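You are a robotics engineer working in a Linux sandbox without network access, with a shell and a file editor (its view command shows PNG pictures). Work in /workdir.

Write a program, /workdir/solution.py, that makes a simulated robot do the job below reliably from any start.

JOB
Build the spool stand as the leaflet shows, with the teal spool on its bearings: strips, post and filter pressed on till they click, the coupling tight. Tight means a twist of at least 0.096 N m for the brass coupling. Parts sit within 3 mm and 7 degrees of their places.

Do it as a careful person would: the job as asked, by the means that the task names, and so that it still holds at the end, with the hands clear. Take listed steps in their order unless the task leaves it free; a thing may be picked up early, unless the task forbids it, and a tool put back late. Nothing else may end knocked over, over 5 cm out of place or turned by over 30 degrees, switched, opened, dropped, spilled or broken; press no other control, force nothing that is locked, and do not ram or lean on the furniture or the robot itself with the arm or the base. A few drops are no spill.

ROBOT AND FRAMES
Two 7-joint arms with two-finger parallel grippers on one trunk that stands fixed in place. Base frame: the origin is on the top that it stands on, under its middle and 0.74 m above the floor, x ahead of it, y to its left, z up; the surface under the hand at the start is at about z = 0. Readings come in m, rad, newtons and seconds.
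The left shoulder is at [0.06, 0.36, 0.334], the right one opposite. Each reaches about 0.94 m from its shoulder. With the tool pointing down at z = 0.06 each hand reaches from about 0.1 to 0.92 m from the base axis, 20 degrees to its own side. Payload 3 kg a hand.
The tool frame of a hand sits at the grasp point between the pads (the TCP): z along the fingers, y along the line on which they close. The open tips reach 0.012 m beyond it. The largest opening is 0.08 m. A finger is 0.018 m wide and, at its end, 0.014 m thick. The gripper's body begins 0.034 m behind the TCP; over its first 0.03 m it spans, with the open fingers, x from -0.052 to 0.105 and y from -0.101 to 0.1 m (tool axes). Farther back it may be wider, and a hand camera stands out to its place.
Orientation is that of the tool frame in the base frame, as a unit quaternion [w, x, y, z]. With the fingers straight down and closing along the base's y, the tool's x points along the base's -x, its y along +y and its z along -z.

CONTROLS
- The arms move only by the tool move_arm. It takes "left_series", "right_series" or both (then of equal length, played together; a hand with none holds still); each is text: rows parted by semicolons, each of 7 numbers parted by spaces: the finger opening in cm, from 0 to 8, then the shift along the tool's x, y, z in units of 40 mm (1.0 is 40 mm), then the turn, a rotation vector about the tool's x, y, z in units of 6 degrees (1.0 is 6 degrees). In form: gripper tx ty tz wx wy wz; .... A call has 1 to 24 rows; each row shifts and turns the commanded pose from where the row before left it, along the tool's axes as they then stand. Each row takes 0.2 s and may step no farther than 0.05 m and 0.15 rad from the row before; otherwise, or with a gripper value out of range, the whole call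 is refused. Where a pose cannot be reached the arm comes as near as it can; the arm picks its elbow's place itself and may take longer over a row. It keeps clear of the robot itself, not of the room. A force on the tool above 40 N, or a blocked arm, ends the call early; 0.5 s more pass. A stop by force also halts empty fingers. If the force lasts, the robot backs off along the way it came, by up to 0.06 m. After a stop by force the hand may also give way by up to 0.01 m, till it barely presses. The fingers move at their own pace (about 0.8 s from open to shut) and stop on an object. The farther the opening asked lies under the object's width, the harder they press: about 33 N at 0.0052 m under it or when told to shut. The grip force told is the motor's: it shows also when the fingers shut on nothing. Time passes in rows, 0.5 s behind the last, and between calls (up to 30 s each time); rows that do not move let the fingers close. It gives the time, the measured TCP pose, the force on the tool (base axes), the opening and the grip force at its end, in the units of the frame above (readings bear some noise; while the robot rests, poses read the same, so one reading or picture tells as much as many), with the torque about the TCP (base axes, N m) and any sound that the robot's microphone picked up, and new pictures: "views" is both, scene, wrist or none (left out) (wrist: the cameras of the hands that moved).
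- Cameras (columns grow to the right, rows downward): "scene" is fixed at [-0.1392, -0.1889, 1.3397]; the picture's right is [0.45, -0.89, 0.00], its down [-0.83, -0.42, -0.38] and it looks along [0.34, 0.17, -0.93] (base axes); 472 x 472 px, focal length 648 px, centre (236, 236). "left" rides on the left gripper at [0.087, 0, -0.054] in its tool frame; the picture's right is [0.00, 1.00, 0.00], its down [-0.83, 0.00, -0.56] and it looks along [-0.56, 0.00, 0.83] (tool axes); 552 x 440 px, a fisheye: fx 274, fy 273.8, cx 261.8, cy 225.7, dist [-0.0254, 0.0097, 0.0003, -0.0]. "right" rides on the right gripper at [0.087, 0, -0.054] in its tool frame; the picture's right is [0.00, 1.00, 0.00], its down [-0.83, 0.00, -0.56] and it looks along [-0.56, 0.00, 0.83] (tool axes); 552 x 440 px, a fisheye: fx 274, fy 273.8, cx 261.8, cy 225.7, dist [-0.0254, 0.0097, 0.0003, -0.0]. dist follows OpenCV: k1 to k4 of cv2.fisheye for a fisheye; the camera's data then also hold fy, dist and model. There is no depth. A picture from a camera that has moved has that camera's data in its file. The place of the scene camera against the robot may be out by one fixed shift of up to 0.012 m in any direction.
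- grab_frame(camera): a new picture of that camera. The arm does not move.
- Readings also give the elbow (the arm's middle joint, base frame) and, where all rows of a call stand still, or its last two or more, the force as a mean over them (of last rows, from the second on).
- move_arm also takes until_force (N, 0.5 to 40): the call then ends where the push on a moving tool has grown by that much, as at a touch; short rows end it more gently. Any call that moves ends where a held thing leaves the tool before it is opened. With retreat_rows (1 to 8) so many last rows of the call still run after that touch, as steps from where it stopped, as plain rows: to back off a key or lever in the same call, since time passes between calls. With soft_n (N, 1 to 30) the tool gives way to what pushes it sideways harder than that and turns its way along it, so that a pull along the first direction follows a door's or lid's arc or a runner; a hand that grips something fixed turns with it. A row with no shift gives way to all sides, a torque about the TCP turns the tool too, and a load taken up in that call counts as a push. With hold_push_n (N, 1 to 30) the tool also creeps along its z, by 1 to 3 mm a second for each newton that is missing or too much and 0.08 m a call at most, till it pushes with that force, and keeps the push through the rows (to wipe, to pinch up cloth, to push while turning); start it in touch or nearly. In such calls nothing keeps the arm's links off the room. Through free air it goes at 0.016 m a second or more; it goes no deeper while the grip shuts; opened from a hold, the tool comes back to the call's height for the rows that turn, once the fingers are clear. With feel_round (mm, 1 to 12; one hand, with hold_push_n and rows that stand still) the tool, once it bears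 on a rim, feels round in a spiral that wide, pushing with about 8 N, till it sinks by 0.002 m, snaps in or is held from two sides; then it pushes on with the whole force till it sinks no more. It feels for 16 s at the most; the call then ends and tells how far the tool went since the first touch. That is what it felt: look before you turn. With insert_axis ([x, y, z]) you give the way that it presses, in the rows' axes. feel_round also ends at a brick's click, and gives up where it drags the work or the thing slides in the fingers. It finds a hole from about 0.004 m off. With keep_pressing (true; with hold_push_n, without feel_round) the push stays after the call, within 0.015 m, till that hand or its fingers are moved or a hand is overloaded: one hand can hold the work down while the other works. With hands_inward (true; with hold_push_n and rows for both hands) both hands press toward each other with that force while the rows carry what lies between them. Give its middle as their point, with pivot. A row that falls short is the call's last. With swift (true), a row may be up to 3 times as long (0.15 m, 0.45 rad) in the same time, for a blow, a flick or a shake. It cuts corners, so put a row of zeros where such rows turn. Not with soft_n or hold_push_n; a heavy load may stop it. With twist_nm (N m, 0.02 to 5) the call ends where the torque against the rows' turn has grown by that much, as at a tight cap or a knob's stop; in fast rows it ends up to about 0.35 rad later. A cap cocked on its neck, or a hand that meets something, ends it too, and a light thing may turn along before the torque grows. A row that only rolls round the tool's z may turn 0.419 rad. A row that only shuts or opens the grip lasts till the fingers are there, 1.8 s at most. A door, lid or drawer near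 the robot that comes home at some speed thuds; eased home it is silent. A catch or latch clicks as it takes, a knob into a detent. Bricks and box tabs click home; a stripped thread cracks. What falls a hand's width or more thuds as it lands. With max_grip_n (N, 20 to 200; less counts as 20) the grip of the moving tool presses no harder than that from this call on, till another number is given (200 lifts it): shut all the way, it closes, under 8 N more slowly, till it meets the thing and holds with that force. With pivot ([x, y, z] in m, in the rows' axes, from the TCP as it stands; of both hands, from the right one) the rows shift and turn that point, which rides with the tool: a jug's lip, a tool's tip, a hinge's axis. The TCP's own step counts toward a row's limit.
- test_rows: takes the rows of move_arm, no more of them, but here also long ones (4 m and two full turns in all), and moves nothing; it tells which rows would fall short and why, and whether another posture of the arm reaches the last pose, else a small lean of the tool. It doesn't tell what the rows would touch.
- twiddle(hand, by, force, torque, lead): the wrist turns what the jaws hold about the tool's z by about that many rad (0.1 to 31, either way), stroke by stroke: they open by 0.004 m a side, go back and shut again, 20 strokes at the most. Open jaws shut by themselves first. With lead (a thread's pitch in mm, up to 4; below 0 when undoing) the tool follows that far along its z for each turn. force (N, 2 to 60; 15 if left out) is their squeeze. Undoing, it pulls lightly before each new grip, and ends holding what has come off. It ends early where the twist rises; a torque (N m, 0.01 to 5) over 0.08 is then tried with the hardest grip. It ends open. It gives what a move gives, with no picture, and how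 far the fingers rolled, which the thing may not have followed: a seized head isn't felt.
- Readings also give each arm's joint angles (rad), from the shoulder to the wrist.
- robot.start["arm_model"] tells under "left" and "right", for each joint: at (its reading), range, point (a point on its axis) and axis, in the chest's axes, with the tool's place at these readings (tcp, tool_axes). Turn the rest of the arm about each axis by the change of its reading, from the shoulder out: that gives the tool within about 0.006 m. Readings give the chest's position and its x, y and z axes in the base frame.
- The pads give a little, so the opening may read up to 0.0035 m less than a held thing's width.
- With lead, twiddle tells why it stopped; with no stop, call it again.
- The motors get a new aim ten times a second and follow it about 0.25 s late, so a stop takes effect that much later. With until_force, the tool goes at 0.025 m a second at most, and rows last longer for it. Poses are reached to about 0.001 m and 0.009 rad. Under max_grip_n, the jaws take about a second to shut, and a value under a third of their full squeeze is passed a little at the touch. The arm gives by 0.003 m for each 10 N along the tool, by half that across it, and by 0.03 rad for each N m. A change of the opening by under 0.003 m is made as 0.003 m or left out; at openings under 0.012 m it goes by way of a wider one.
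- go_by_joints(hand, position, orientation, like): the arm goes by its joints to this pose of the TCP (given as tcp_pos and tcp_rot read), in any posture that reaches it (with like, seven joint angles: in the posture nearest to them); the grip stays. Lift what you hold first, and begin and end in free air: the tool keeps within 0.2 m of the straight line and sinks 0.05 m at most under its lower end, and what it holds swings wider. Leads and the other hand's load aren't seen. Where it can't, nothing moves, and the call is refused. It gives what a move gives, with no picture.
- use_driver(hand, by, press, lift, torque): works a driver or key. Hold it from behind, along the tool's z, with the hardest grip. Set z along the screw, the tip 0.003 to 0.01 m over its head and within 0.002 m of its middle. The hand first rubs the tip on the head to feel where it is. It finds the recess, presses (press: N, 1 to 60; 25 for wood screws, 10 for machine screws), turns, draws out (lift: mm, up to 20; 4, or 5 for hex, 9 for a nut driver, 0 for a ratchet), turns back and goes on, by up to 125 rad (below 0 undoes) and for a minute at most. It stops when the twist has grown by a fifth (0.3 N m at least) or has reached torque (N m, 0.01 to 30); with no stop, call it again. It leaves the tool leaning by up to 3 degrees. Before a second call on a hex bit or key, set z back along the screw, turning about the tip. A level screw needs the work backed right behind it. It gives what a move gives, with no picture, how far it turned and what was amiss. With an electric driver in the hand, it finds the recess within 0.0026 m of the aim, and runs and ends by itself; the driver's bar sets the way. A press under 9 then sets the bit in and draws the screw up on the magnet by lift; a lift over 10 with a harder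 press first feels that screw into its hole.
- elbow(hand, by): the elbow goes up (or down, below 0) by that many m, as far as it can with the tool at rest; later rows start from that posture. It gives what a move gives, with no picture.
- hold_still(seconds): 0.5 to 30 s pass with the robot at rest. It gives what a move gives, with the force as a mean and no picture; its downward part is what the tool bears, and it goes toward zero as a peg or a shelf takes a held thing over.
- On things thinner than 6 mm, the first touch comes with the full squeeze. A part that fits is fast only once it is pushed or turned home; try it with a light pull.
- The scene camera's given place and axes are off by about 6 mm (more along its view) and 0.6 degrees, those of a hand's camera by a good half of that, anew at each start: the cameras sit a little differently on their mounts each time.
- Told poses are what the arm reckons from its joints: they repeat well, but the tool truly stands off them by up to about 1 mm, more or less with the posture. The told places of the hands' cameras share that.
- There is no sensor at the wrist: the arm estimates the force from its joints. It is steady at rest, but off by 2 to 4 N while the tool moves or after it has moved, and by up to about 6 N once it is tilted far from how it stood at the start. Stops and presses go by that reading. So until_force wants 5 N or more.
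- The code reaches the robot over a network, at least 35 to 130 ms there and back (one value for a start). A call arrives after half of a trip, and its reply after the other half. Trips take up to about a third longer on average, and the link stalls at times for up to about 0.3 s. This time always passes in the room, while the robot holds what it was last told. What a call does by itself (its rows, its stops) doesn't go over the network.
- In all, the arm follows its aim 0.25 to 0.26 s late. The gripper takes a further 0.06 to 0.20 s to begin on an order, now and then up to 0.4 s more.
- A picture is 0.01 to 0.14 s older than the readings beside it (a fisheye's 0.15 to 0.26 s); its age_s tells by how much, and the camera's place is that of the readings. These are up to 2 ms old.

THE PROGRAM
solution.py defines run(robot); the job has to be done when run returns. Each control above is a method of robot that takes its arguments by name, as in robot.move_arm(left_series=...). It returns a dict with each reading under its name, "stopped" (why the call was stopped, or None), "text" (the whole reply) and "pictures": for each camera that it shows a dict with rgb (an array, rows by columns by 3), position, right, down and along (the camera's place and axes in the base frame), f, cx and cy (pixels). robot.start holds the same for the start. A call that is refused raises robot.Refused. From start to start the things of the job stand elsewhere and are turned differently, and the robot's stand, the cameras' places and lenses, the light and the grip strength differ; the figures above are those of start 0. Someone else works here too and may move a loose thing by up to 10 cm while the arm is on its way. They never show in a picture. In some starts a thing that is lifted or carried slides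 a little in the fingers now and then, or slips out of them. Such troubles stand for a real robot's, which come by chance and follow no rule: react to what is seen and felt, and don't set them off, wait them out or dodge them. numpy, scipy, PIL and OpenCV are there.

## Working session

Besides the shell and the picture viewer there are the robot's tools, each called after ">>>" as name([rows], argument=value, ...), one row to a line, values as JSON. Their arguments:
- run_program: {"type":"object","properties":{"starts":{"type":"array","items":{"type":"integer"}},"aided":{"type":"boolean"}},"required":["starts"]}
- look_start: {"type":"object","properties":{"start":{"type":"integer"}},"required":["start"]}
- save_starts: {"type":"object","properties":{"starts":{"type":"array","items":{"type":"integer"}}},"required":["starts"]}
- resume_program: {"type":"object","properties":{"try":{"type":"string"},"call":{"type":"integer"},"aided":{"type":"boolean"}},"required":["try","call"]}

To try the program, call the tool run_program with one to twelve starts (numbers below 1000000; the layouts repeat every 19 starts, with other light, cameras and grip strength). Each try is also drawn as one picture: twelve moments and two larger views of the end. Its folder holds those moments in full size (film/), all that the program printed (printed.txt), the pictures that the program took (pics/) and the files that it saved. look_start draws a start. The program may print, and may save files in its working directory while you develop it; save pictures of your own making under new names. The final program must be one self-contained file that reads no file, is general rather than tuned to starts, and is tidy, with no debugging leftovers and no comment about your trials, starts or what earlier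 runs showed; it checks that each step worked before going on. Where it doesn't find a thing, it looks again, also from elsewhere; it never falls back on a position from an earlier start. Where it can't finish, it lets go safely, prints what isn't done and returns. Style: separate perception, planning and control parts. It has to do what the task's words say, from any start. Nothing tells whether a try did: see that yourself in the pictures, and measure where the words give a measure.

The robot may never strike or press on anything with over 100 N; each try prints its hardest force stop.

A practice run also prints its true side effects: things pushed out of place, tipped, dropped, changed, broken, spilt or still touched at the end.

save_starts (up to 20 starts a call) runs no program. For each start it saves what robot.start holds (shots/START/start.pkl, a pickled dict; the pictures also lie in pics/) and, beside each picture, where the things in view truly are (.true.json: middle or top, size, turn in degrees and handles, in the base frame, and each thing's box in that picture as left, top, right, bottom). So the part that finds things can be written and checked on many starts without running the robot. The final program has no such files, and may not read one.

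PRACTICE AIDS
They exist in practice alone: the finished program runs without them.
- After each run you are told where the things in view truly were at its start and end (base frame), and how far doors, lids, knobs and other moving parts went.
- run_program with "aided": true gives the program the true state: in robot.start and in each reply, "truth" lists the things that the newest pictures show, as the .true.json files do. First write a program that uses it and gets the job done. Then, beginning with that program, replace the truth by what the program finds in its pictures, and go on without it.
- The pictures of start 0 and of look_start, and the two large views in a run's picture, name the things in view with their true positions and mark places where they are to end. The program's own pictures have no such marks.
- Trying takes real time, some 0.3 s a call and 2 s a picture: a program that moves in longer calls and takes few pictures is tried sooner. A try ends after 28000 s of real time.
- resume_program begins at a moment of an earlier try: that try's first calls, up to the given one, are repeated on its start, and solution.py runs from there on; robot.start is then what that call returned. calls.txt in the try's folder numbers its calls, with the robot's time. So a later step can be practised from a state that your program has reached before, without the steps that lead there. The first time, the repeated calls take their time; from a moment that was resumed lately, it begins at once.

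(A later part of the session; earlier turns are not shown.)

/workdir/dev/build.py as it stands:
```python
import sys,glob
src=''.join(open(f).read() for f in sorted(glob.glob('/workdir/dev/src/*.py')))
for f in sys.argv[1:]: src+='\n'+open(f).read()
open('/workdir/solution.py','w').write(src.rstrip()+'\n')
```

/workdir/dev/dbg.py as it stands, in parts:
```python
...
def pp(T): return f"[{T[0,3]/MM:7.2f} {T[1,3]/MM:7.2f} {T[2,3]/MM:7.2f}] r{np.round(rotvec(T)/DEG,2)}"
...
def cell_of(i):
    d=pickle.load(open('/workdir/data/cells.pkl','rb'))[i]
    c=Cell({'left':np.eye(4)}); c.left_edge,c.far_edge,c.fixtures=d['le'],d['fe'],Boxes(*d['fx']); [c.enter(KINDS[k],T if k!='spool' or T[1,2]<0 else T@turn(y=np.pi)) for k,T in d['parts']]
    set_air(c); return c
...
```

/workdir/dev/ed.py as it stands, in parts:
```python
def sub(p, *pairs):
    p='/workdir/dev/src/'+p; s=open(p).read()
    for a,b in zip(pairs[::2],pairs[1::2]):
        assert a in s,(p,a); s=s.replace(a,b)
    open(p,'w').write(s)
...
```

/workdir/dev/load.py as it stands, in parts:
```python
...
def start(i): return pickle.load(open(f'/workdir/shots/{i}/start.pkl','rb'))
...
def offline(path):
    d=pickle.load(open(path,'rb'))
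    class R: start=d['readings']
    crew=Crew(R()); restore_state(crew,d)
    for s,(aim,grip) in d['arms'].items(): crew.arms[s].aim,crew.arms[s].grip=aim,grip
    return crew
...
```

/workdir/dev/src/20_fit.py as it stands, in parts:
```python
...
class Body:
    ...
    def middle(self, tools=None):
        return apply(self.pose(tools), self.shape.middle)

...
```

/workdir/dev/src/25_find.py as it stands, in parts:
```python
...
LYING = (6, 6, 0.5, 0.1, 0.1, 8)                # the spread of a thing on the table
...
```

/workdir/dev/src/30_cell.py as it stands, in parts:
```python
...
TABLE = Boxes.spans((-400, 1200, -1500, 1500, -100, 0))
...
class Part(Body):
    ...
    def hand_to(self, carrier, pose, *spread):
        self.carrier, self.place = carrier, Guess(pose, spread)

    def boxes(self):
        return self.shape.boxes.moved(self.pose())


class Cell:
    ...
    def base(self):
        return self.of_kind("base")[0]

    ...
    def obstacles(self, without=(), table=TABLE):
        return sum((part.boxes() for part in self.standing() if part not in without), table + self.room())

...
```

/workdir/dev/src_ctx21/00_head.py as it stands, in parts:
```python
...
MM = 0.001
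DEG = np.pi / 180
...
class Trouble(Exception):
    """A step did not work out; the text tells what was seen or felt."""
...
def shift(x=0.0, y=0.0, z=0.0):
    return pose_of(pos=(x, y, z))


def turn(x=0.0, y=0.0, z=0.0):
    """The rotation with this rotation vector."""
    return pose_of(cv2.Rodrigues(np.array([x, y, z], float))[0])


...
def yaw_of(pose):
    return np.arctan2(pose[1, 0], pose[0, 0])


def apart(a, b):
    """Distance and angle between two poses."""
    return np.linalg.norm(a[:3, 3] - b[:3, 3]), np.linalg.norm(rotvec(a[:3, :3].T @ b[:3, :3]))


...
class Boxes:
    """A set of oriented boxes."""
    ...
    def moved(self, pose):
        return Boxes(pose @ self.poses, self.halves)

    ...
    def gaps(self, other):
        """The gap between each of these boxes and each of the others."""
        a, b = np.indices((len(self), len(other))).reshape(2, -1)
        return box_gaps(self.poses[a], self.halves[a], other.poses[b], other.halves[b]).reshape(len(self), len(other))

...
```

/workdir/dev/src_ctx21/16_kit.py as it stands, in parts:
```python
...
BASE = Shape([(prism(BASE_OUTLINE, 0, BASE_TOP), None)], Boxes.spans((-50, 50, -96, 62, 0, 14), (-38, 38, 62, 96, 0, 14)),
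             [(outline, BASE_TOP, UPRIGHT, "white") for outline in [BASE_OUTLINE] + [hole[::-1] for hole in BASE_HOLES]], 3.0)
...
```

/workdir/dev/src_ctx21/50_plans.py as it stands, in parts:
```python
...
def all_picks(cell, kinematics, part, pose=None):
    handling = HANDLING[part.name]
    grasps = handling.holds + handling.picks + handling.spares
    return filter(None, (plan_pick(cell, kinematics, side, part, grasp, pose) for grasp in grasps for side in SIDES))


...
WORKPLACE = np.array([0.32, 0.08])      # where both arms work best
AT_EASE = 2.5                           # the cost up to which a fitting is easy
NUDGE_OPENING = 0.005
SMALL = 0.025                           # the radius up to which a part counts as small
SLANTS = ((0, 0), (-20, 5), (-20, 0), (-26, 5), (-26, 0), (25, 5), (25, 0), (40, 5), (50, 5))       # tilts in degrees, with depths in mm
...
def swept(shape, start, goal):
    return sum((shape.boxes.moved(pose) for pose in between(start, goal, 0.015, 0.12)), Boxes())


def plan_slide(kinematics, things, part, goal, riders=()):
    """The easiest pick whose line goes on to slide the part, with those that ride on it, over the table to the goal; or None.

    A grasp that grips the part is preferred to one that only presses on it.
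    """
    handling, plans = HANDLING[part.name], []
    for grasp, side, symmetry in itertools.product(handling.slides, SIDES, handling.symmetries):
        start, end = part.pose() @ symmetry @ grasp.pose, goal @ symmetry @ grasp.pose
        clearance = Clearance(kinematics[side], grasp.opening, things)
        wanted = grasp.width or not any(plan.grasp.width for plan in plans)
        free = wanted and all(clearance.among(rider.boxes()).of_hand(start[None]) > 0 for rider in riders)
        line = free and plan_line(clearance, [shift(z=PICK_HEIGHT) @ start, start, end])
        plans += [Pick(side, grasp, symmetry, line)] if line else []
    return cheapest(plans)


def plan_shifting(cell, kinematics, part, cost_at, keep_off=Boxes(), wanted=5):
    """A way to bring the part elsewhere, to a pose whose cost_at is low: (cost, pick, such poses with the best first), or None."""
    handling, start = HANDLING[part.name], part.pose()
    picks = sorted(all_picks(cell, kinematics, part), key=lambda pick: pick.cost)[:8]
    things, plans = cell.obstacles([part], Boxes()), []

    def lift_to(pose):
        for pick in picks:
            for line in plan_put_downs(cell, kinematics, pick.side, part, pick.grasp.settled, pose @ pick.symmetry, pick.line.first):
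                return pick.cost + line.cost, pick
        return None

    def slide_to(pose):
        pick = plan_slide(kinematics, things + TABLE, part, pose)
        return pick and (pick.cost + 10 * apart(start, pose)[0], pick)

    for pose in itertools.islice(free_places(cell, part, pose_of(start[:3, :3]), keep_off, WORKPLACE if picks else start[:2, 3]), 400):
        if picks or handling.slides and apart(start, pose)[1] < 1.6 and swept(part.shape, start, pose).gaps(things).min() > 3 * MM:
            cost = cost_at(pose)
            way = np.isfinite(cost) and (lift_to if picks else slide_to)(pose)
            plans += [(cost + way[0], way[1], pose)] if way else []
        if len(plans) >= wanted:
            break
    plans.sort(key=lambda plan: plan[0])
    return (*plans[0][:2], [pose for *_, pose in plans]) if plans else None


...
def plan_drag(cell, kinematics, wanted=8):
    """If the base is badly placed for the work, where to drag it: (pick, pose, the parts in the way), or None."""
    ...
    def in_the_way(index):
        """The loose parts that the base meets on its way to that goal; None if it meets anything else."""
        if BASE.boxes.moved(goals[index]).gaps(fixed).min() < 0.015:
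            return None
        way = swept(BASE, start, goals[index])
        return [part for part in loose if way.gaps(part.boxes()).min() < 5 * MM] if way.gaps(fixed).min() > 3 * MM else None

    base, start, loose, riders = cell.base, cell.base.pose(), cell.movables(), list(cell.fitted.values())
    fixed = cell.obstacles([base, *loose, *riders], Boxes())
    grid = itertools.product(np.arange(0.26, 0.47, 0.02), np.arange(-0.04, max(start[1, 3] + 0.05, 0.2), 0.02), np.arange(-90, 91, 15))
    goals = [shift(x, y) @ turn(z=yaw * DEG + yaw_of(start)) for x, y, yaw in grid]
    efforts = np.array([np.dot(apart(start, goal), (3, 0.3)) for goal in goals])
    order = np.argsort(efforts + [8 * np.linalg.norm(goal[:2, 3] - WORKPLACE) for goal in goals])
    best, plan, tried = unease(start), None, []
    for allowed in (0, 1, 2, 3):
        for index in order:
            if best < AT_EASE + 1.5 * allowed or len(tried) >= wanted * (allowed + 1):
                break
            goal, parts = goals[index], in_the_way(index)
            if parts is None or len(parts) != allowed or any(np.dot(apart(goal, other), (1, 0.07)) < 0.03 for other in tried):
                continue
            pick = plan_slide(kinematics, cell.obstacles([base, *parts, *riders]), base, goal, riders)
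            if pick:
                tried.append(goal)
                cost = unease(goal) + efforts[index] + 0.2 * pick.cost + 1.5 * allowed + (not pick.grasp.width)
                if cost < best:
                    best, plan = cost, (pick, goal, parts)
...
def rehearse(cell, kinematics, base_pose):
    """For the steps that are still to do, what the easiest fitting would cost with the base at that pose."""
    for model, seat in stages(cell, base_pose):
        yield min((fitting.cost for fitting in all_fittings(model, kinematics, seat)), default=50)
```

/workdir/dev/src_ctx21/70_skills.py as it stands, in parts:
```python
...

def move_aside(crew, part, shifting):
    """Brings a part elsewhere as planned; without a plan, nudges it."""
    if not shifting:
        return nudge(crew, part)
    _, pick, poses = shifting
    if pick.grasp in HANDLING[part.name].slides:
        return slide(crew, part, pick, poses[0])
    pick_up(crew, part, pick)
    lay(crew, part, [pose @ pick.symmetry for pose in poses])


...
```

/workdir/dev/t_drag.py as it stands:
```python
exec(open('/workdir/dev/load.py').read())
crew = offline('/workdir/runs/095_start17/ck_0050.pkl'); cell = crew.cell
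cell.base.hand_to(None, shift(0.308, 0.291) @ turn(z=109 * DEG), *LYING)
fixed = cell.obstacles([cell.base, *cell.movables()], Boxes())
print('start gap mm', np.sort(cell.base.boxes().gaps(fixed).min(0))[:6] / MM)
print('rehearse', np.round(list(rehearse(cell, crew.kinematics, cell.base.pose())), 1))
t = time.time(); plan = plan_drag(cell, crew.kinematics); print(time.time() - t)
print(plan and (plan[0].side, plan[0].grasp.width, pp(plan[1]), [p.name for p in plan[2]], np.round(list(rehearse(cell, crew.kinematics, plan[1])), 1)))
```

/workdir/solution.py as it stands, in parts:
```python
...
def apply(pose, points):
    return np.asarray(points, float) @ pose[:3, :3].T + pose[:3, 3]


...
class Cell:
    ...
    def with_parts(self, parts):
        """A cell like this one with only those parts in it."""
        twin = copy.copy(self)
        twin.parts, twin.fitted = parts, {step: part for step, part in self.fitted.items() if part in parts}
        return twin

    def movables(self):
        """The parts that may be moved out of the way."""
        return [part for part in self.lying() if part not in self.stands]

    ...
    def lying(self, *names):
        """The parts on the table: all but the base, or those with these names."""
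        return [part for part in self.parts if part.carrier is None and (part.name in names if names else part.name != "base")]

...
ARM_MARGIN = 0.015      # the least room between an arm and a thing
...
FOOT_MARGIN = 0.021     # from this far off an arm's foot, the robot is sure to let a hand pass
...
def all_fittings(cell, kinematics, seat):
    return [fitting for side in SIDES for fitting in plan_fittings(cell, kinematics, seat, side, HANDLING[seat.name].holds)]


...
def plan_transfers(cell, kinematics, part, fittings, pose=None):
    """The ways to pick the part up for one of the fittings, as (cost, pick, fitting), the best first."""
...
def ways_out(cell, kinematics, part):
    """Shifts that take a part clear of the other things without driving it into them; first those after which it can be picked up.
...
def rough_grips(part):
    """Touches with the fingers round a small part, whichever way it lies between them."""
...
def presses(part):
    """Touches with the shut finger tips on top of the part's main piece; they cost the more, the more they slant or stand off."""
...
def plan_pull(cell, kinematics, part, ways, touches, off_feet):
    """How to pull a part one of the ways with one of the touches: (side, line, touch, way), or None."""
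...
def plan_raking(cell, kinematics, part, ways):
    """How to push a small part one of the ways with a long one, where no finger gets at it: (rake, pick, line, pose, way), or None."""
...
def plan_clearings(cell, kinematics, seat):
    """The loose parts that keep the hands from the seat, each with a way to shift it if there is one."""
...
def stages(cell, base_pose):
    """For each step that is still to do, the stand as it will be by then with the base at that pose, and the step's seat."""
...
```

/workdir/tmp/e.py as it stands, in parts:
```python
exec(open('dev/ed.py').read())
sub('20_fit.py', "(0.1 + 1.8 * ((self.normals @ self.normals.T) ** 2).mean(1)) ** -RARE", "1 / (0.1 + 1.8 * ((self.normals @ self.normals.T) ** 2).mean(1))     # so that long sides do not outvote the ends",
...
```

```bash
cd /workdir && sed -n 104,150p dev/src/00_head.py && python3 - <<'EOF'
exec(open('dev/ed.py').read())
sub('50_plans.py', '''def plan_slide(kinematics''', '''def runs_into(way, start, things, margin):
    """Whether the boxes of a way come nearer to one of the things than the margin, and nearer than those at its start are."""
    return (way.gaps(things).min(0) < np.minimum(start.gaps(things).min(0) - 0.5 * MM, margin)).any()


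def plan_slide(kinematics''')
sub('50_plans.py', '''    def slide_to(pose):
        pick = plan_slide(kinematics, things + TABLE, part, pose)''', '''    def may_slide_to(pose):
        return handling.slides and apart(start, pose)[1] < 1.6 and not runs_into(swept(part.shape, start, pose), part.boxes(), things, 3 * MM)

    def slide_to(pose):
        pick = plan_slide(kinematics, things + TABLE, part, pose)''')
sub('50_plans.py', '''        if picks or handling.slides and apart(start, pose)[1] < 1.6 and swept(part.shape, start, pose).gaps(things).min() > 3 * MM:
''', '''        if picks or may_slide_to(pose):
''')
sub('50_plans.py', '''        return [part for part in loose if way.gaps(part.boxes()).min() < 5 * MM] if way.gaps(fixed).min() > 3 * MM else None
''', '''        if runs_into(way, base.boxes(), fixed, 3 * MM):
            return None
        return [part for part in loose if runs_into(way, base.boxes(), part.boxes(), 5 * MM)]
''')
EOF
export OMP_NUM_THREADS=1 OPENBLAS_NUM_THREADS=1; python3 dev/t_drag.py
```

```text
    @staticmethod
    def spans(*spans):
        """Boxes from (x0, x1, y0, y1, z0, z1) in millimetres."""
        spans = np.array(spans, float).reshape(-1, 3, 2) * MM
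        return Boxes([shift(*s.mean(1)) for s in spans], np.abs(spans[..., 1] - spans[..., 0]) / 2)

    def __add__(self, other):
        return Boxes(np.concatenate([self.poses, other.poses]), np.concatenate([self.halves, other.halves]))

    def __len__(self):
        return len(self.halves)

    def moved(self, pose):
        return Boxes(pose @ self.poses, self.halves)

    def grown(self, margin):
        return Boxes(self.poses, self.halves + margin)

    def distances(self, points):
        """Signed distance of each point to each box."""
        rots = self.poses[:, :3, :3]
        local = points @ rots.transpose(1, 0, 2).reshape(3, -1)
        local = local.reshape(*points.shape[:-1], -1, 3) - np.einsum("bi,bij->bj", self.poses[:, :3, 3], rots)
        over = np.abs(local) - self.halves
        x, y, z = over[..., 0], over[..., 1], over[..., 2]
        outside = np.sqrt(np.maximum(x, 0) ** 2 + np.maximum(y, 0) ** 2 + np.maximum(z, 0) ** 2)
        return outside + np.minimum(np.maximum(np.maximum(x, y), z), 0)

    def gaps(self, other):
        """The gap between each of these boxes and each of the others."""
        a, b = np.indices((len(self), len(other))).reshape(2, -1)
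        return box_gaps(self.poses[a], self.halves[a], other.poses[b], other.halves[b]).reshape(len(self), len(other))

    def near(self, points, distance):
        """Those of the boxes that may come within this distance of the box round the points."""
        points = points.reshape(-1, 3)
        low, high = points.min(0) - distance, points.max(0) + distance
        extents = np.einsum("bij,bj->bi", np.abs(self.poses[:, :3, :3]), self.halves)
        keep = ((self.poses[:, :3, 3] + extents > low) & (self.poses[:, :3, 3] - extents < high)).all(1)
        return Boxes(self.poses[keep], self.halves[keep])

    def hide(self, eye, points):
        """Which of the points lie behind a box as seen from the eye."""
        rots = self.poses[:, :3, :3]
        origin = np.einsum("bi,bij->bj", eye - self.poses[:, :3, 3], rots)
        rays = np.einsum("ni,bij->nbj", points - eye, rots) + 1e-12
start gap mm [-3.982 -3.977 -3.018 -2.456 -2.451  0.77 ]
rehearse [ 0.1  0.1 50.   0.4  1.4 50.  50.  50.   0.9  0.8  1.1  0.1]
18.565183639526367
('right', 0.0096, '[ 360.00  340.00    0.00] r[  0.   0. 109.]', [], array([0.1, 0.1, 1.5, 0.4, 0.2, 1.2, 1.8, 1.2, 1.2, 2.9, 0.9, 0.1]))
```

```bash
cd /workdir && cat > dev/t_drag2.py <<'EOF'
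exec(open('/workdir/dev/load.py').read())
crew = offline('/workdir/runs/095_start17/ck_0050.pkl'); K = crew.kinematics
seed = int(sys.argv[1]); rng = np.random.default_rng(seed); end = time.time() + float(sys.argv[2])
while time.time() < end:
    i = int(rng.choice([17, 17, 17, 9, 9, *range(19)])); cell = cell_of(i); base = cell.base; start = base.pose()
    things = cell.obstacles([base], Boxes()) + sum((k.foot for k in K.values()), Boxes())
    a = rng.uniform(0, 2 * np.pi); yaw = rng.uniform(-20, 20) * DEG; pose = start; touched = False
    for s in np.linspace(0, 1, 51):
        nxt = shift(0.1 * s * np.cos(a), 0.1 * s * np.sin(a)) @ start @ turn(z=s * yaw)
        if BASE.boxes.moved(nxt).gaps(things).min() < -2 * MM: touched = True; break
        pose = nxt
    base.hand_to(None, pose, *LYING); t = time.time()
    plan = plan_drag(cell, K); costs = np.array(list(rehearse(cell, K, plan[1] if plan else pose)))
    clear = plan and [(p.name, bool(plan_shifting(cell, K, p, lambda pose: 0, swept(BASE, pose, plan[1])))) for p in plan[2]]
    bad = costs.max() > 10 or clear and not all(c[1] for c in clear)
    print('BAD' if bad else 'ok ', i, np.round(pose[:2, 3], 4), round(yaw_of(pose) / DEG, 1), 'touch' * touched, 'drag' if plan else 'stay', plan and plan[0].grasp.width, clear, round(costs.max(), 1), f'{time.time() - t:.0f}s', flush=True)
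EOF
export OMP_NUM_THREADS=1 OPENBLAS_NUM_THREADS=1; (python3 dev/t_drag2.py 1 400 > /tmp/d1.txt 2>&1 &  python3 dev/t_drag2.py 2 400 > /tmp/d2.txt 2>&1; wait); cat /tmp/d1.txt /tmp/d2.txt
```

```text
ok  6 [ 0.435 -0.038] -111.6 touch drag 0.0 [] 1.1 16s
ok  7 [ 0.263 -0.06 ] 58.1 touch drag 0.0096 [] 1.9 11s
ok  15 [ 0.251 -0.016] 95.0 touch stay None None 2.0 8s
ok  5 [ 0.318 -0.071] 74.6 touch drag 0.0096 [] 1.1 14s
ok  15 [ 0.144 -0.021] 89.0  drag 0.0 [] 1.5 16s
ok  13 [ 0.204 -0.103] -106.0 touch drag 0.0096 [] 2.1 9s
ok  17 [0.374 0.398] 99.3 touch drag 0.0096 [('strip', True)] 1.8 27s
ok  5 [ 0.402 -0.022] 87.3 touch drag 0.0096 [] 0.9 9s
ok  17 [0.325 0.387] 101.6 touch drag 0.0 [('strip', True)] 1.9 26s
ok  13 [ 0.291 -0.067] -83.6  drag 0.0 [] 1.9 30s
ok  17 [0.278 0.336] 96.8 touch drag 0.0 [('frame', True)] 2.5 24s
ok  12 [0.343 0.044] -79.7 touch stay None None 1.3 7s
ok  5 [ 0.415 -0.028] 91.1 touch drag 0.0096 [] 0.8 13s
ok  7 [ 0.223 -0.14 ] 67.2  drag 0.0 [] 1.5 32s
ok  13 [ 0.289 -0.03 ] -100.9  drag 0.0 [] 1.4 30s
ok  17 [0.245 0.373] 86.0 touch drag 0.0 [('frame', True), ('strip', True)] 1.8 35s
ok  5 [ 0.442 -0.111] 92.7 touch drag 0.0096 [] 0.8 9s
ok  10 [0.191 0.118] 0.1  drag 0.0096 [] 1.5 23s
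ok  8 [0.293 0.085] -91.0  stay None None 3.2 5s
ok  7 [0.262 0.034] 74.7 touch stay None None 1.2 6s
BAD 17 [0.348 0.284] 93.4 touch drag 0.0 [] 50.0 19s
ok  11 [ 0.302 -0.036] -0.2 touch drag 0.0 [] 1.8 8s
ok  6 [ 0.39  -0.059] -90.7 touch stay None None 1.4 7s
BAD 17 [0.392 0.291] 100.9 touch drag 0.0096 [] 50.0 18s
ok  15 [0.231 0.034] 99.8 touch drag 0.0 [] 1.3 21s
ok  1 [ 0.419 -0.014] -102.4 touch drag 0.0 [] 1.4 12s
ok  14 [0.386 0.032] 91.6 touch drag 0.0096 [] 0.8 13s
ok  12 [0.296 0.061] -87.4 touch drag 0.0096 [] 3.5 11s
ok  2 [0.405 0.057] -81.1 touch drag 0.0 [] 1.2 11s
ok  8 [0.351 0.017] -103.8 touch stay None None 1.9 8s
BAD 0 [0.25  0.099] -174.6 touch drag 0.0096 [('post', True), ('coupling', False)] 1.2 67s
ok  10 [0.132 0.071] -24.0 touch drag 0.0096 [] 1.9 14s
ok  2 [ 0.269 -0.   ] -63.7  drag 0.0096 [] 2.9 9s
ok  3 [ 0.338 -0.082] 81.3 touch drag 0.0096 [] 1.3 8s
ok  16 [ 0.254 -0.009] 91.7  stay None None 1.9 6s
ok  17 [0.39  0.396] 90.1 touch drag 0.0096 [('strip', True)] 2.5 26s
BAD 17 [0.392 0.297] 107.6 touch drag 0.0 [] 50.0 21s
ok  9 [0.241 0.031] -40.5  drag 0.0096 [] 2.8 29s
ok  5 [ 0.297 -0.057] 93.4 touch stay None None 0.6 7s
ok  4 [ 0.438 -0.073] -48.4 touch drag 0.0 [] 1.2 9s
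ok  6 [ 0.297 -0.06 ] -89.6 touch drag 0.0096 [] 2.1 12s
ok  16 [ 0.252 -0.026] 91.7  stay None None 1.7 6s
ok  10 [0.124 0.008] -21.9 touch drag 0.0096 [] 2.2 7s
ok  3 [0.368 0.024] 77.2 touch drag 0.0096 [] 1.1 8s
ok  7 [ 0.15  -0.025] 71.9 touch drag 0.0 [] 2.0 31s
ok  11 [ 0.307 -0.038] 0.8 touch drag 0.0 [] 1.6 8s
ok  11 [ 0.259 -0.046] 6.7 touch drag 0.0096 [] 2.7 8s
ok  18 [ 0.311 -0.016] -100.6 touch stay None None 1.7 6s
ok  18 [ 0.387 -0.018] -90.4 touch stay None None 1.3 7s
ok  9 [0.235 0.158] -59.7 touch drag 0.0096 [('strip', True)] 1.2 35s
```

```bash
cd /workdir && cat > dev/t_drag3.py <<'EOF'
exec(open('/workdir/dev/load.py').read())
crew = offline('/workdir/runs/095_start17/ck_0050.pkl'); K = crew.kinematics
_reh = rehearse
def rehearse(cell, K, pose):
    t = time.time(); out = []
    try:
        for c in _reh(cell, K, pose): out.append(c); yield c
    finally:
        if VERBOSE: print('   ', np.round(pose[:2, 3], 2), round(yaw_of(pose) / DEG), np.round(out, 1), f'{time.time() - t:.1f}s')
VERBOSE = len(sys.argv) > 2
cases = [(17, .348, .284, 93.4), (17, .392, .291, 100.9), (17, .392, .297, 107.6), (0, .25, .099, -174.6), (17, .308, .291, 109)]
for i, x, y, a in [cases[int(k)] for k in sys.argv[1]]:
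    cell = cell_of(i); pose = shift(x, y) @ turn(z=a * DEG); cell.base.hand_to(None, pose, *LYING); t = time.time()
    plan = plan_drag(cell, K); dt = time.time() - t
    print(i, x, y, a, '->', plan and (pp(plan[1]), plan[0].grasp.width, [(p.name, np.round(p.middle(), 3), any(all_picks(cell, K, p)), bool(plan_shifting(cell, K, p, lambda pose: 0, swept(BASE, pose, plan[1])))) for p in plan[2]], np.round(list(_reh(cell, K, plan[1])), 1)), f'{dt:.0f}s', flush=True)
EOF
export OMP_NUM_THREADS=1 OPENBLAS_NUM_THREADS=1; (python3 dev/t_drag3.py 01 v > /tmp/d1.txt 2>&1 &  python3 dev/t_drag3.py 23 v > /tmp/d2.txt 2>&1; wait); cat /tmp/d1.txt /tmp/d2.txt
```

```text
    [0.35 0.28] 93 [ 0.1  0.1  1.6  0.3 50.  50.   2.2 50.   0.4  5.1  0.7  0.1] 1.7s
    [0.36 0.3 ] 78 [ 0.1  0.1  0.6  0.2 50.  50.  50.  50.   0.9 50.   1.   0.1] 1.9s
    [0.34 0.32] 93 [ 0.1  0.1  1.9  0.3  1.2 50.   4.   1.5  1.4  4.4  2.7  0.1] 1.7s
    [0.38 0.3 ] 63 [ 0.1  0.1  0.3 50.  50.   3.1 50.  50.   0.3 50.   0.3  0.1] 1.4s
    [0.3  0.32] 93 [ 0.2  0.1  2.7  0.4  2.3 50.  50.   3.3 50.  50.  50.   0.1] 1.1s
    [0.4 0.3] 78 [ 0.1  0.1  0.3 50.  50.  50.  50.   4.6  0.1 50.   0.1  0.1] 1.7s
    [0.38 0.32] 93 [ 0.1  0.1  0.7  0.3 50.  50.   3.7  2.   0.5  6.3  0.4  0.1] 1.9s
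    [0.32 0.32] 108 [ 0.1  0.1  3.   0.4  0.3 50.  50.   0.7  1.2  2.3  2.4  0.1] 1.6s
    [0.32 0.32] 78 [ 0.1  0.1  1.1  0.3 50.   0.3 50.  50.  50.  50.  50.   0.1] 1.3s
    [0.28 0.32] 108 [ 0.2  0.2 50.   0.4  0.3 50.  50.   1.2 50.  50.  50.   0.5] 1.0s
    [0.28 0.32] 78 [ 0.2  0.2  3.7  0.4 50.   2.2 50.  50.  50.  50.  50.   0.3] 0.8s
    [0.26 0.32] 93 [ 0.2  0.2 50.   0.4 50.   0.9 50.  50.  50.  50.  50.   0.3] 0.7s
17 0.348 0.284 93.4 -> ('[ 340.00  320.00    0.00] r[ 0.   0.  93.4]', 0.0, [], array([ 0.1,  0.1,  1.9,  0.3,  1.2, 50. ,  4. ,  1.5,  1.4,  4.4,  2.7,  0.1])) 19s
    [0.39 0.29] 101 [ 0.1  0.1  0.7  0.3 50.  50.   1.8 50.   0.1  4.1  0.1  0.1] 1.4s
    [0.38 0.3 ] 86 [ 0.1  0.1  0.6 50.  50.  50.   6.   2.8  0.3 50.   0.4  0.1] 1.8s
    [0.34 0.3 ] 86 [ 0.1  0.1  1.1  0.3 50.  50.  50.   3.6  1.6 50.   1.9  0.1] 1.3s
    [0.4 0.3] 71 [ 0.   0.1  0.2 50.  50.  50.  50.   5.5  0.1 50.   0.1  0.1] 1.6s
    [0.38 0.32] 101 [ 0.1  0.1  0.8  0.3 50.  50.   1.8  1.3  0.3  4.7  0.4  0.1] 1.8s
    [0.34 0.32] 101 [ 0.1  0.1  1.5  0.4  1.2 50.   3.4  0.7  1.2  3.3  1.8  0.1] 1.7s
    [0.4 0.3] 41 [ 0.   0.1  0.1 50.  50.   1.9  0.9 50.   0.1 50.   0.1  0.1] 1.1s
    [0.36 0.32] 71 [ 0.1  0.1  0.4  0.2 50.   1.9 50.  50.   1.2 50.   1.5  0.1] 1.6s
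    [0.3  0.32] 86 [ 0.2  0.1  2.2  0.4 50.   0.5 50.  50.  50.  50.  50.   0.1] 1.1s
    [0.28 0.34] 101 [ 0.6  0.2 50.   0.4  0.3  1.5 50.  50.  50.  50.  50.   0.5] 0.8s
    [0.26 0.34] 86 [ 0.2  0.2 50.   0.4 50.  50.  50.  50.  50.  50.  50.   0.3] 0.6s
17 0.392 0.291 100.9 -> ('[ 340.00  320.00    0.00] r[  0.    0.  100.9]', 0.0096, [], array([ 0.1,  0.1,  1.5,  0.4,  1.2, 50. ,  3.4,  0.7,  1.2,  3.3,  1.8,  0.1])) 16s
    [0.39 0.3 ] 108 [ 0.1  0.1  1.   0.4 50.  50.   1.1 50.   0.1  3.   0.1  0.1] 1.6s
    [0.38 0.3 ] 93 [ 0.1  0.1  0.7  0.3 50.  50.   3.3  6.8  0.4 50.   0.4  0.1] 1.8s
    [0.4 0.3] 78 [ 0.1  0.1  0.3 50.  50.  50.  50.   5.   0.1 50.   0.1  0.1] 1.7s
    [0.38 0.32] 108 [ 0.1  0.1  1.5  0.3 50.  50.   0.7  2.   0.3  1.9  0.3  0.1] 1.8s
    [0.32 0.32] 108 [ 0.1  0.1  2.9  0.4  0.3 50.  50.   0.5  1.5  2.7  2.7  0.1] 1.6s
    [0.34 0.32] 93 [ 0.1  0.1  2.   0.3  1.4 50.   4.   1.6  1.6  4.6  2.9  0.1] 1.6s
    [0.4 0.3] 48 [ 0.   0.1  0.2 50.  50.   2.1 50.  50.   0.1 50.   0.1  0.1] 1.2s
    [0.36 0.32] 78 [ 0.1  0.1  0.5  0.2 50.  50.  50.  50.   1.  50.   1.4  0.1] 1.7s
    [0.42 0.28] 33 [ 0.   0.  50.  50.  50.   2.4 50.  50.   0.1 50.   0.1  0. ] 1.0s
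    [0.28 0.32] 93 [ 0.2  0.2 50.   0.4 50.   0.5 50.  50.  50.  50.  50.   0.3] 0.8s
    [0.28 0.34] 108 [ 0.8  0.2 50.   0.4  0.3  1.6 50.   1.9 50.  50.  50.   0.5] 0.9s
    [0.26 0.32] 78 [ 0.2  0.2 50.   0.4 50.  50.  50.  50.  50.  50.  50.   0.3] 0.5s
    [0.38 0.34] 33 [ 0.1  0.1  0.1 50.  50.   0.6  0.6  1.7  0.6  3.2  2.8  0.1] 1.6s
17 0.392 0.297 107.6 -> ('[ 340.00  320.00    0.00] r[ 0.   0.  92.6]', 0.0, [], array([ 0.1,  0.1,  2. ,  0.3,  1.4, 50. ,  4. ,  1.6,  1.6,  4.6,  2.9,  0.1])) 20s
    [0.25 0.1 ] -175 [ 0.2  0.2  2.5 50.   0.2  0.2 50.   3.1  0.1 50.   0.1  0.1] 2.3s
    [0.26 0.  ] -160 [ 0.1  0.1  2.5 50.   0.2  0.2  2.3  2.   0.1  1.7  0.1  0.1] 2.6s
    [ 0.26 -0.02] -175 [0.1 0.1 3.7 3.8 0.2 0.2 3.2 1.2 0.1 1.5 0.1 0.1] 2.7s
    [ 0.26 -0.04] -160 [ 0.1  0.1  3.5 50.   0.2  0.2  2.1  1.7  0.1  1.8  0.1  0.1] 2.7s
    [0.26 0.06] -145 [ 0.2  0.1  1.2 50.   0.2  0.2  2.9 50.   0.1 50.   0.1  0.1] 2.2s
    [0.26 0.12] -145 [ 0.2  0.1  1.3  1.4  0.3  0.2 50.  50.   0.1 50.   0.1  0.1] 1.7s
    [0.26 0.04] -160 [0.2 0.1 2.6 3.4 0.2 0.2 6.8 2.4 0.1 2.1 0.1 0.2] 2.4s
    [0.26 0.06] -115 [ 0.1  0.1  1.  50.   0.3  0.2  4.4  6.3  0.1  2.2  0.1  0.1] 2.3s
    [0.26 0.12] -115 [ 0.2  0.1  1.   1.6  2.1  0.2  7.5 50.   0.1  7.4  0.1  0.1] 1.8s
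    [0.26 0.04] -130 [0.1 0.1 1.1 2.8 0.3 0.2 4.  3.3 0.1 2.7 0.1 0.1] 2.6s
    [0.26 0.02] -145 [ 0.1  0.1  1.4 50.   0.2  0.2  4.  50.   0.1  3.6  0.1  0.1] 2.4s
    [0.26 0.04] -100 [ 0.1  0.1  0.6  1.9  0.3  0.3 50.   2.7  0.1 50.   0.1  0.2] 2.4s
    [0.26 0.02] -115 [ 0.1  0.1  1.  50.   0.3  0.2 50.   1.6  0.1  1.3  0.1  0.2] 2.5s
    [0.26 0.  ] -130 [ 0.1  0.1  1.1 50.   0.2  0.2  3.2  0.8  0.1  1.5  0.1  0.1] 2.7s
    [0.26 0.02] -85 [ 0.1  0.1  0.3  0.3  1.1  0.5 50.  50.   0.1 50.   0.1  0.1] 2.5s
    [0.28 0.  ] -100 [0.1 0.1 0.6 0.7 0.3 0.3 1.5 1.5 0.1 9.9 0.1 0.1] 2.6s
    [ 0.26 -0.02] -145 [ 0.1  0.1  1.4 50.   0.2  0.2  2.9  2.1  0.1  1.9  0.1  0.1] 2.6s
    [0.28 0.08] 170 [ 0.1  0.1  1.4 50.   0.2  0.2  1.2  0.6  0.1  0.6  0.1  0.1] 2.8s
    [0.3 0.1] 155 [0.1 0.1 1.1 4.8 0.2 0.2 0.6 0.4 0.1 0.4 0.1 0.1] 3.2s
    [0.26 0.1 ] -175 [ 0.1  0.1  1.9 50.   0.2  0.2 50.   2.2  0.1  2.1  0.1  0.1] 2.3s
    [0.3  0.08] -130 [ 0.1  0.1  1.   1.4  0.2  0.2  3.2 50.   0.1  3.   0.1  0.1] 2.3s
    [0.3  0.08] 140 [0.1 0.1 1.2 1.1 0.2 0.2 0.4 0.3 0.1 0.3 0.1 0.1] 3.4s
0 0.25 0.099 -174.6 -> ('[ 300.00   80.00    0.00] r[  0.    0.  140.4]', 0.0096, [('post', array([0.327, 0.189, 0.01 ]), True, True), ('coupling', array([0.309, 0.117, 0.009]), False, False)], array([0.1, 0.1, 1.2, 1.1, 0.2, 0.2, 0.4, 0.3, 0.1, 0.3, 0.1, 0.1])) 61s
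```

```bash
cd /workdir && python3 - <<'EOF'
exec(open('dev/ed.py').read())
sub('50_plans.py', '''AT_EASE = 2.5                           # the cost up to which a fitting is easy
''', '''AT_EASE = 2.5                           # the cost up to which a fitting is easy
NO_WAY = 50.0                           # the cost of a step that cannot be done
''')
sub('50_plans.py', "default=50)", "default=NO_WAY)")
sub('50_plans.py', "max(start[1, 3] + 0.05, 0.2)", "max(start[1, 3] + 0.11, 0.2)")
sub('50_plans.py', '''    for allowed in (0, 1, 2, 3):
        for index in order:
            if best < AT_EASE + 1.5 * allowed or len(tried) >= wanted * (allowed + 1):
                break
''', '''    rounds = [(allowed, AT_EASE + 1.5 * allowed) for allowed in range(4)] + [(allowed, NO_WAY) for allowed in range(4)]
    for count, (allowed, good_enough) in enumerate(rounds, 1):
        for index in order:
            if best < good_enough or len(tried) >= wanted * count:
                break
''')
sub('70_skills.py', '''            if not shifting:
                raise Trouble(f"the {part.name} is in the base's way")
            move_aside(crew, part, shifting)
''', '''            move_aside(crew, part, shifting)
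            if not shifting:
                raise Trouble(f"the {part.name} may still be in the base's way")
''')
sub('50_plans.py', '''        return handling.slides and apart(start, pose)[1] < 1.6 and not runs_into(swept(part.shape, start, pose), part.boxes(), things, 3 * MM)
''', '''        slides = handling.slides and apart(start, pose)[1] < 1.6
        return slides and not runs_into(swept(part.shape, start, pose), part.boxes(), things, 3 * MM)
''')
EOF
export OMP_NUM_THREADS=1 OPENBLAS_NUM_THREADS=1; (python3 dev/t_drag3.py 01 v > /tmp/d1.txt 2>&1 &  python3 dev/t_drag3.py 24 v > /tmp/d2.txt 2>&1; wait); cat /tmp/d1.txt /tmp/d2.txt
```

```text
    [0.35 0.28] 93 [ 0.1  0.1  1.6  0.3 50.  50.   2.2 50.   0.4  5.1  0.7  0.1] 1.5s
    [0.36 0.3 ] 78 [ 0.1  0.1  0.6  0.2 50.  50.  50.  50.   0.9 50.   1.   0.1] 1.9s
    [0.34 0.32] 93 [ 0.1  0.1  1.9  0.3  1.2 50.   4.   1.5  1.4  4.4  2.7  0.1] 1.6s
    [0.38 0.3 ] 63 [ 0.1  0.1  0.3 50.  50.   3.1 50.  50.   0.3 50.   0.3  0.1] 1.4s
    [0.3  0.32] 93 [ 0.2  0.1  2.7  0.4  2.3 50.  50.   3.3 50.  50.  50.   0.1] 1.0s
    [0.4 0.3] 78 [ 0.1  0.1  0.3 50.  50.  50.  50.   4.6  0.1 50.   0.1  0.1] 1.6s
    [0.38 0.32] 93 [ 0.1  0.1  0.7  0.3 50.  50.   3.7  2.   0.5  6.3  0.4  0.1] 1.8s
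    [0.32 0.32] 78 [ 0.1  0.1  1.1  0.3 50.   0.3 50.  50.  50.  50.  50.   0.1] 1.2s
    [0.32 0.32] 108 [ 0.1  0.1  3.   0.4  0.3 50.  50.   0.7  1.2  2.3  2.4  0.1] 1.6s
    [0.28 0.32] 108 [ 0.2  0.2 50.   0.4  0.3 50.  50.   1.2 50.  50.  50.   0.5] 1.0s
    [0.28 0.32] 78 [ 0.2  0.2  3.7  0.4 50.   2.2 50.  50.  50.  50.  50.   0.3] 0.8s
    [0.26 0.32] 93 [ 0.2  0.2 50.   0.4 50.   0.9 50.  50.  50.  50.  50.   0.3] 0.7s
    [0.34 0.36] 123 [0.3 0.2 2.3 0.4 0.4 0.3 2.4 0.4 1.7 1.9 1.6 0.2] 1.9s
    [0.26 0.36] 93 [ 2.8  0.2 50.   0.4  0.3 50.  50.  50.  50.  50.  50.   1.2] 0.6s
    [0.38 0.34] 33 [ 0.1  0.1  0.1 50.  50.   1.3  0.6  1.7  0.6 50.   2.9  0.1] 1.5s
    [0.3  0.36] 123 [ 2.6  0.2 50.   0.5  0.3  0.3 50.   0.7  2.5 50.  50.   0.2] 1.0s
    [0.38 0.36] 123 [ 0.1  0.1  1.6  0.4 50.   0.3  0.5  2.4  0.2  1.8  0.2  0.1] 1.9s
17 0.348 0.284 93.4 -> ('[ 340.00  360.00    0.00] r[  0.    0.  123.4]', 0.0096, [('frame', array([0.348, 0.504, 0.012]), True, True)], array([0.3, 0.2, 2.3, 0.4, 0.4, 0.3, 2.4, 0.4, 1.7, 1.9, 1.6, 0.2])) 26s
    [0.39 0.29] 101 [ 0.1  0.1  0.7  0.3 50.  50.   1.8 50.   0.1  4.1  0.1  0.1] 1.3s
    [0.38 0.3 ] 86 [ 0.1  0.1  0.6 50.  50.  50.   6.   2.8  0.3 50.   0.4  0.1] 1.8s
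    [0.34 0.3 ] 86 [ 0.1  0.1  1.1  0.3 50.  50.  50.   3.6  1.6 50.   1.9  0.1] 1.3s
    [0.4 0.3] 71 [ 0.   0.1  0.2 50.  50.  50.  50.   5.5  0.1 50.   0.1  0.1] 1.6s
    [0.38 0.32] 101 [ 0.1  0.1  0.8  0.3 50.  50.   1.8  1.3  0.3  4.7  0.4  0.1] 1.7s
    [0.34 0.32] 101 [ 0.1  0.1  1.5  0.4  1.2 50.   3.4  0.7  1.2  3.3  1.8  0.1] 1.7s
    [0.4 0.3] 41 [ 0.   0.1  0.1 50.  50.   1.9  0.9 50.   0.1 50.   0.1  0.1] 1.2s
    [0.36 0.32] 71 [ 0.1  0.1  0.4  0.2 50.   1.9 50.  50.   1.2 50.   1.5  0.1] 1.6s
    [0.3  0.32] 86 [ 0.2  0.1  2.2  0.4 50.   0.5 50.  50.  50.  50.  50.   0.1] 1.1s
    [0.28 0.34] 101 [ 0.6  0.2 50.   0.4  0.3  1.5 50.  50.  50.  50.  50.   0.5] 0.8s
    [0.32 0.36] 116 [ 0.6  0.1  3.2  0.4  0.2  0.3 50.   0.5  2.8 50.   4.5  0.2] 1.2s
    [0.26 0.34] 86 [ 0.2  0.2 50.   0.4 50.  50.  50.  50.  50.  50.  50.   0.3] 0.6s
    [0.36 0.36] 131 [0.2 0.1 1.8 0.5 1.  0.3 0.4 0.2 0.7 0.7 0.5 0.1] 2.0s
17 0.392 0.291 100.9 -> ('[ 360.00  360.00    0.00] r[  0.    0.  130.9]', 0.0096, [('strip', array([0.418, 0.516, 0.004]), True, True)], array([0.2, 0.1, 1.8, 0.5, 1. , 0.3, 0.4, 0.2, 0.7, 0.7, 0.5, 0.1])) 20s
    [0.39 0.3 ] 108 [ 0.1  0.1  1.   0.4 50.  50.   1.1 50.   0.1  3.   0.1  0.1] 1.5s
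    [0.38 0.3 ] 93 [ 0.1  0.1  0.7  0.3 50.  50.   3.3  6.8  0.4 50.   0.4  0.1] 1.8s
    [0.4 0.3] 78 [ 0.1  0.1  0.3 50.  50.  50.  50.   5.   0.1 50.   0.1  0.1] 1.6s
    [0.38 0.32] 108 [ 0.1  0.1  1.5  0.3 50.  50.   0.7  2.   0.3  1.9  0.3  0.1] 1.8s
    [0.32 0.32] 108 [ 0.1  0.1  2.9  0.4  0.3 50.  50.   0.5  1.5  2.7  2.7  0.1] 1.6s
    [0.34 0.32] 93 [ 0.1  0.1  2.   0.3  1.4 50.   4.   1.6  1.6  4.6  2.9  0.1] 1.6s
    [0.4 0.3] 48 [ 0.   0.1  0.2 50.  50.   2.1 50.  50.   0.1 50.   0.1  0.1] 1.2s
    [0.36 0.32] 78 [ 0.1  0.1  0.5  0.2 50.  50.  50.  50.   1.  50.   1.4  0.1] 1.6s
    [0.42 0.28] 33 [ 0.   0.  50.  50.  50.   2.4 50.  50.   0.1 50.   0.1  0. ] 1.0s
    [0.28 0.32] 93 [ 0.2  0.2 50.   0.4 50.   0.5 50.  50.  50.  50.  50.   0.3] 0.9s
    [0.28 0.34] 108 [ 0.8  0.2 50.   0.4  0.3  1.6 50.   1.9 50.  50.  50.   0.5] 0.9s
    [0.26 0.32] 78 [ 0.2  0.2 50.   0.4 50.  50.  50.  50.  50.  50.  50.   0.3] 0.5s
    [0.36 0.36] 123 [0.2 0.1 1.6 0.4 1.3 0.3 1.2 0.9 0.7 0.9 0.7 0.1] 1.9s
17 0.392 0.297 107.6 -> ('[ 360.00  360.00    0.00] r[  0.    0.  122.6]', 0.0096, [('strip', array([0.418, 0.516, 0.004]), True, True)], array([0.2, 0.1, 1.6, 0.4, 1.3, 0.3, 1.2, 0.9, 0.7, 0.9, 0.7, 0.1])) 20s
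    [0.31 0.29] 109 [ 0.1  0.1 50.   0.4  1.  50.  50.  50.   0.9  0.8  1.1  0.1] 1.2s
    [0.32 0.32] 109 [ 0.1  0.1  3.1  0.4  0.3 50.  50.   0.4  1.1  2.1  2.3  0.1] 1.6s
    [0.3  0.32] 94 [ 0.2  0.1  2.8  0.4  2.1 50.  50.   3.3 50.  50.  50.   0.1] 1.0s
    [0.36 0.3 ] 79 [ 0.1  0.1  0.6  0.2 50.  50.  50.  50.   0.7 50.   1.   0.1] 1.8s
    [0.36 0.32] 109 [ 0.1  0.1  1.5  0.4  0.3 50.   0.9  1.1  0.8  2.4  0.7  0.1] 1.9s
    [0.34 0.32] 94 [ 0.1  0.1  1.9  0.3  1.1 50.   4.   1.5  1.2 50.   2.6  0.1] 1.7s
    [0.32 0.32] 79 [ 0.1  0.1  1.1  0.3 50.   0.5 50.  50.  50.  50.  50.   0.1] 1.2s
    [0.28 0.34] 109 [ 0.8  0.2 50.   0.4  0.3  1.7 50.   1.9 50.  50.  50.   0.5] 0.9s
    [0.38 0.3 ] 64 [ 0.1  0.1  0.3 50.  50.   3.1 50.  50.   0.3 50.   0.3  0.1] 1.4s
    [0.28 0.32] 79 [ 0.2  0.2  3.7  0.4 50.   2.1 50.  50.  50.  50.  50.   0.3] 0.8s
    [0.26 0.32] 94 [ 0.2  0.2 50.   0.4 50.   0.7 50.  50.  50.  50.  50.   0.3] 0.7s
    [0.26 0.34] 124 [ 3.5  0.2 50.   0.7  0.3  1.2 50.   1.7 50.  50.  50.   2.1] 0.7s
    [0.32 0.36] 124 [ 0.7  0.1 50.   0.5  0.3  0.3 50.   0.4  3.   3.5  3.3  0.3] 1.6s
    [0.26 0.34] 64 [ 0.2  0.2  2.5  0.4  0.6 50.  50.  50.  50.  50.  50.   0.3] 0.8s
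    [0.36 0.36] 124 [0.2 0.1 1.6 0.5 1.2 0.3 0.9 0.8 0.7 0.9 0.6 0.1] 1.9s
17 0.308 0.291 109 -> ('[ 360.00  360.00    0.00] r[  0.   0. 124.]', 0.0096, [('strip', array([0.418, 0.516, 0.004]), True, True)], array([0.2, 0.1, 1.6, 0.5, 1.2, 0.3, 0.9, 0.8, 0.7, 0.9, 0.6, 0.1])) 22s
```

```bash
cd /workdir && export OMP_NUM_THREADS=1 OPENBLAS_NUM_THREADS=1; python3 dev/build.py && python3 dev/unused.py; cp solution.py dev/final_v5.py
cat > dev/t_shove.py <<'EOF'
exec(open('/workdir/dev/load.py').read())
crew = offline('/workdir/runs/095_start17/ck_0050.pkl'); K = crew.kinematics
seed = int(sys.argv[1]); rng = np.random.default_rng(seed); end = time.time() + float(sys.argv[2])
feet = sum((k.foot for k in K.values()), Boxes())
while time.time() < end:
    i = int(rng.choice([17, 17, 9, *range(19)])); cell = cell_of(i)
    plan = plan_drag(cell, K)
    if plan:
        for p in plan[2]:
            sh = plan_shifting(cell, K, p, lambda pose: 0, swept(BASE, cell.base.pose(), plan[1]))
            if sh: p.hand_to(None, sh[2][0], *LYING)
        cell.base.hand_to(None, plan[1], *LYING)
    done = []
    for model, seat in stages(cell, cell.base.pose()):
        if seat.name in ('bearing', 'spool'): continue
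        rest = [p for p in cell.movables() if p not in done]
        part = next(p for p in rest if p.name == seat.name)
        m = model.with_parts(model.parts + rest + (cell.lying('bearing') if seat.name == 'frame' else []))
        home = part.pose()
        for _ in range(2):
            things = m.obstacles([part], Boxes()) + feet
            a = rng.uniform(0, 2 * np.pi); yaw = rng.uniform(-20, 20) * DEG; pose = home; touched = False; c = apply(home, part.shape.middle) * (1, 1, 0)
            for s in np.linspace(0, 1, 51):
                nxt = shift(0.1 * s * np.cos(a), 0.1 * s * np.sin(a)) @ shift(*c) @ turn(z=s * yaw) @ shift(*-c) @ home
                if part.shape.boxes.moved(nxt).gaps(things).min() < 0: touched = True; break
                pose = nxt
            if not touched: continue
            part.hand_to(None, pose, *LYING); t = time.time(); how = None
            fittings = all_fittings(m, K, seat)
            if not fittings: how = 'clear ' + str([(p.name, bool(s)) for p, s in plan_clearings(m, K, seat)])
            elif plan_transfers(m, K, part, fittings): how = 'direct'
            elif plan_shifting(m, K, part, lambda q: min([x[0] for x in plan_transfers(m, K, part, fittings, q)], default=np.inf)): how = 'shift'
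            else:
                task = m, K, part, ways_out(m, K, part)
                how = 'grip' if plan_pull(*task, rough_grips(part), FOOT_MARGIN) else 'rake' if plan_raking(*task) else 'press' if plan_pull(*task, presses(part), ARM_MARGIN) else 'BAD'
            print(how, i, seat.step, np.round(part.middle(), 3), f'{time.time() - t:.0f}s', flush=True)
        part.hand_to(None, home, *LYING); done.append(part)
EOF
nohup python3 dev/t_shove.py 1 420 > /tmp/s1.txt 2>&1 &
sleep 1; sed -n 99,103p runs/096_start207/calls.txt
```

```text
once []
attr never read set()
undefined {'copy', 'functools', 'contextlib', 'ConvexHull', 'Rotation', 'cv2', 're', 'refusal', 'trouble', 'ndimage', 'itertools', 'np'}
long [] 165547
99 161.3 s move_arm
100 162.4 s hold_still
101 162.6 s grab_frame
102 162.7 s grab_frame
103 164.7 s move_arm
```

>>> resume_program(try="096_start207", call=100)

```text
start 207: the program ran to its end; ended at 4713 s after 3025 calls; force stops 0; side effects: none; picture: runs/097_start207/film.png
truly, at the start (base frame, m): white stand base middle [0.336, 0.353, 0.007], turned 102.0 degrees; blue side frame middle [0.217, 0.5, 0.012], turned 6.0 degrees; blue side frame middle [0.352, 0.504, 0.012], turned -86.0 degrees; ball bearing middle [0.227, 0.216, 0.015], turned -92.0 degrees; ball bearing middle [0.269, 0.214, 0.015], turned -92.0 degrees; ball bearing middle [0.311, 0.213, 0.015], turned -92.0 degrees; ball bearing middle [0.353, 0.212, 0.015], turned -92.0 degrees; teal filament spool middle [0.386, 0.11, 0.084], turned -15.0 degrees; yellow cover strip middle [0.421, 0.514, 0.005], turned -93.0 degrees; yellow cover strip middle [0.477, 0.521, 0.005], turned -85.0 degrees; blue guide post middle [0.529, 0.686, 0.01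], turned -166.0 degrees; brass coupling middle [0.176, 0.301, 0.009], turned -136.0 degrees; pink dust filter middle [0.17, 0.702, 0.011], turned -75.0 degrees; leaflet middle [0.625, 0.409, 0.133], turned -89.0 degrees; blue radio module middle [0.425, 0.005, 0.007], turned -90.0 degrees; grey spool chock middle [0.386, 0.11, 0.011], turned -105.0 degrees
truly, at the end (base frame, m): white stand base middle [0.345, 0.359, 0.007], turned 124.0 degrees; blue side frame middle [0.38, 0.353, 0.027], turned 34.0 degrees; blue side frame middle [0.352, 0.395, 0.027], turned -146.0 degrees; ball bearing middle [0.387, 0.423, 0.037], turned 63.0 degrees; ball bearing middle [0.419, 0.376, 0.037], turned -147.0 degrees; ball bearing middle [0.345, 0.325, 0.037], turned 36.0 degrees; ball bearing middle [0.313, 0.372, 0.037], turned -145.0 degrees; teal filament spool middle [0.386, 0.11, 0.084], turned -15.0 degrees; yellow cover strip middle [0.345, 0.404, 0.037], turned -146.0 degrees; yellow cover strip middle [0.387, 0.344, 0.037], turned -146.0 degrees; blue guide post middle [0.282, 0.317, 0.042], turned -56.0 degrees; brass coupling middle [0.256, -0.08, 0.009], turned -131.0 degrees; pink dust filter middle [0.17, 0.702, 0.011], turned -75.0 degrees; leaflet middle [0.625, 0.409, 0.133], turned -89.0 degrees; white thumb nut middle [0.385, -0.395, 0.008], turned -90.0 degrees; blue fuse middle [0.29, -0.402, 0.014], turned -90.0 degrees
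Trouble: the right hand is shut and empty.
Trouble: no coupling is to be found.
Trouble: no coupling is to be found.
Trouble: no coupling is to be found.
Trouble: no hand can get at the coupling.
Trouble: the left arm ended 35 mm short: None.
Trouble: the left arm ended 35 mm short: None.
Trouble: no coupling is to be found.
Trouble: no coupling is to be found.
Trouble: no coupling is to be found.
Giving up: there have been too many troubles. Not done: coupling, filter, spool
```

```bash
cd /workdir; cut -d' ' -f1 /tmp/s1.txt | sort | uniq -c; grep -v -E "^(direct|shift)" /tmp/s1.txt
```

```text
      5 BAD
     75 direct
     58 shift
BAD 17 ('coupling',) [0.23  0.312 0.009] 4s
BAD 6 ('frame', 1) [0.177 0.345 0.012] 3s
BAD 1 ('frame', 1) [0.112 0.261 0.012] 3s
BAD 17 ('coupling',) [0.143 0.322 0.009] 5s
BAD 6 ('frame', 1) [0.184 0.361 0.012] 3s
```

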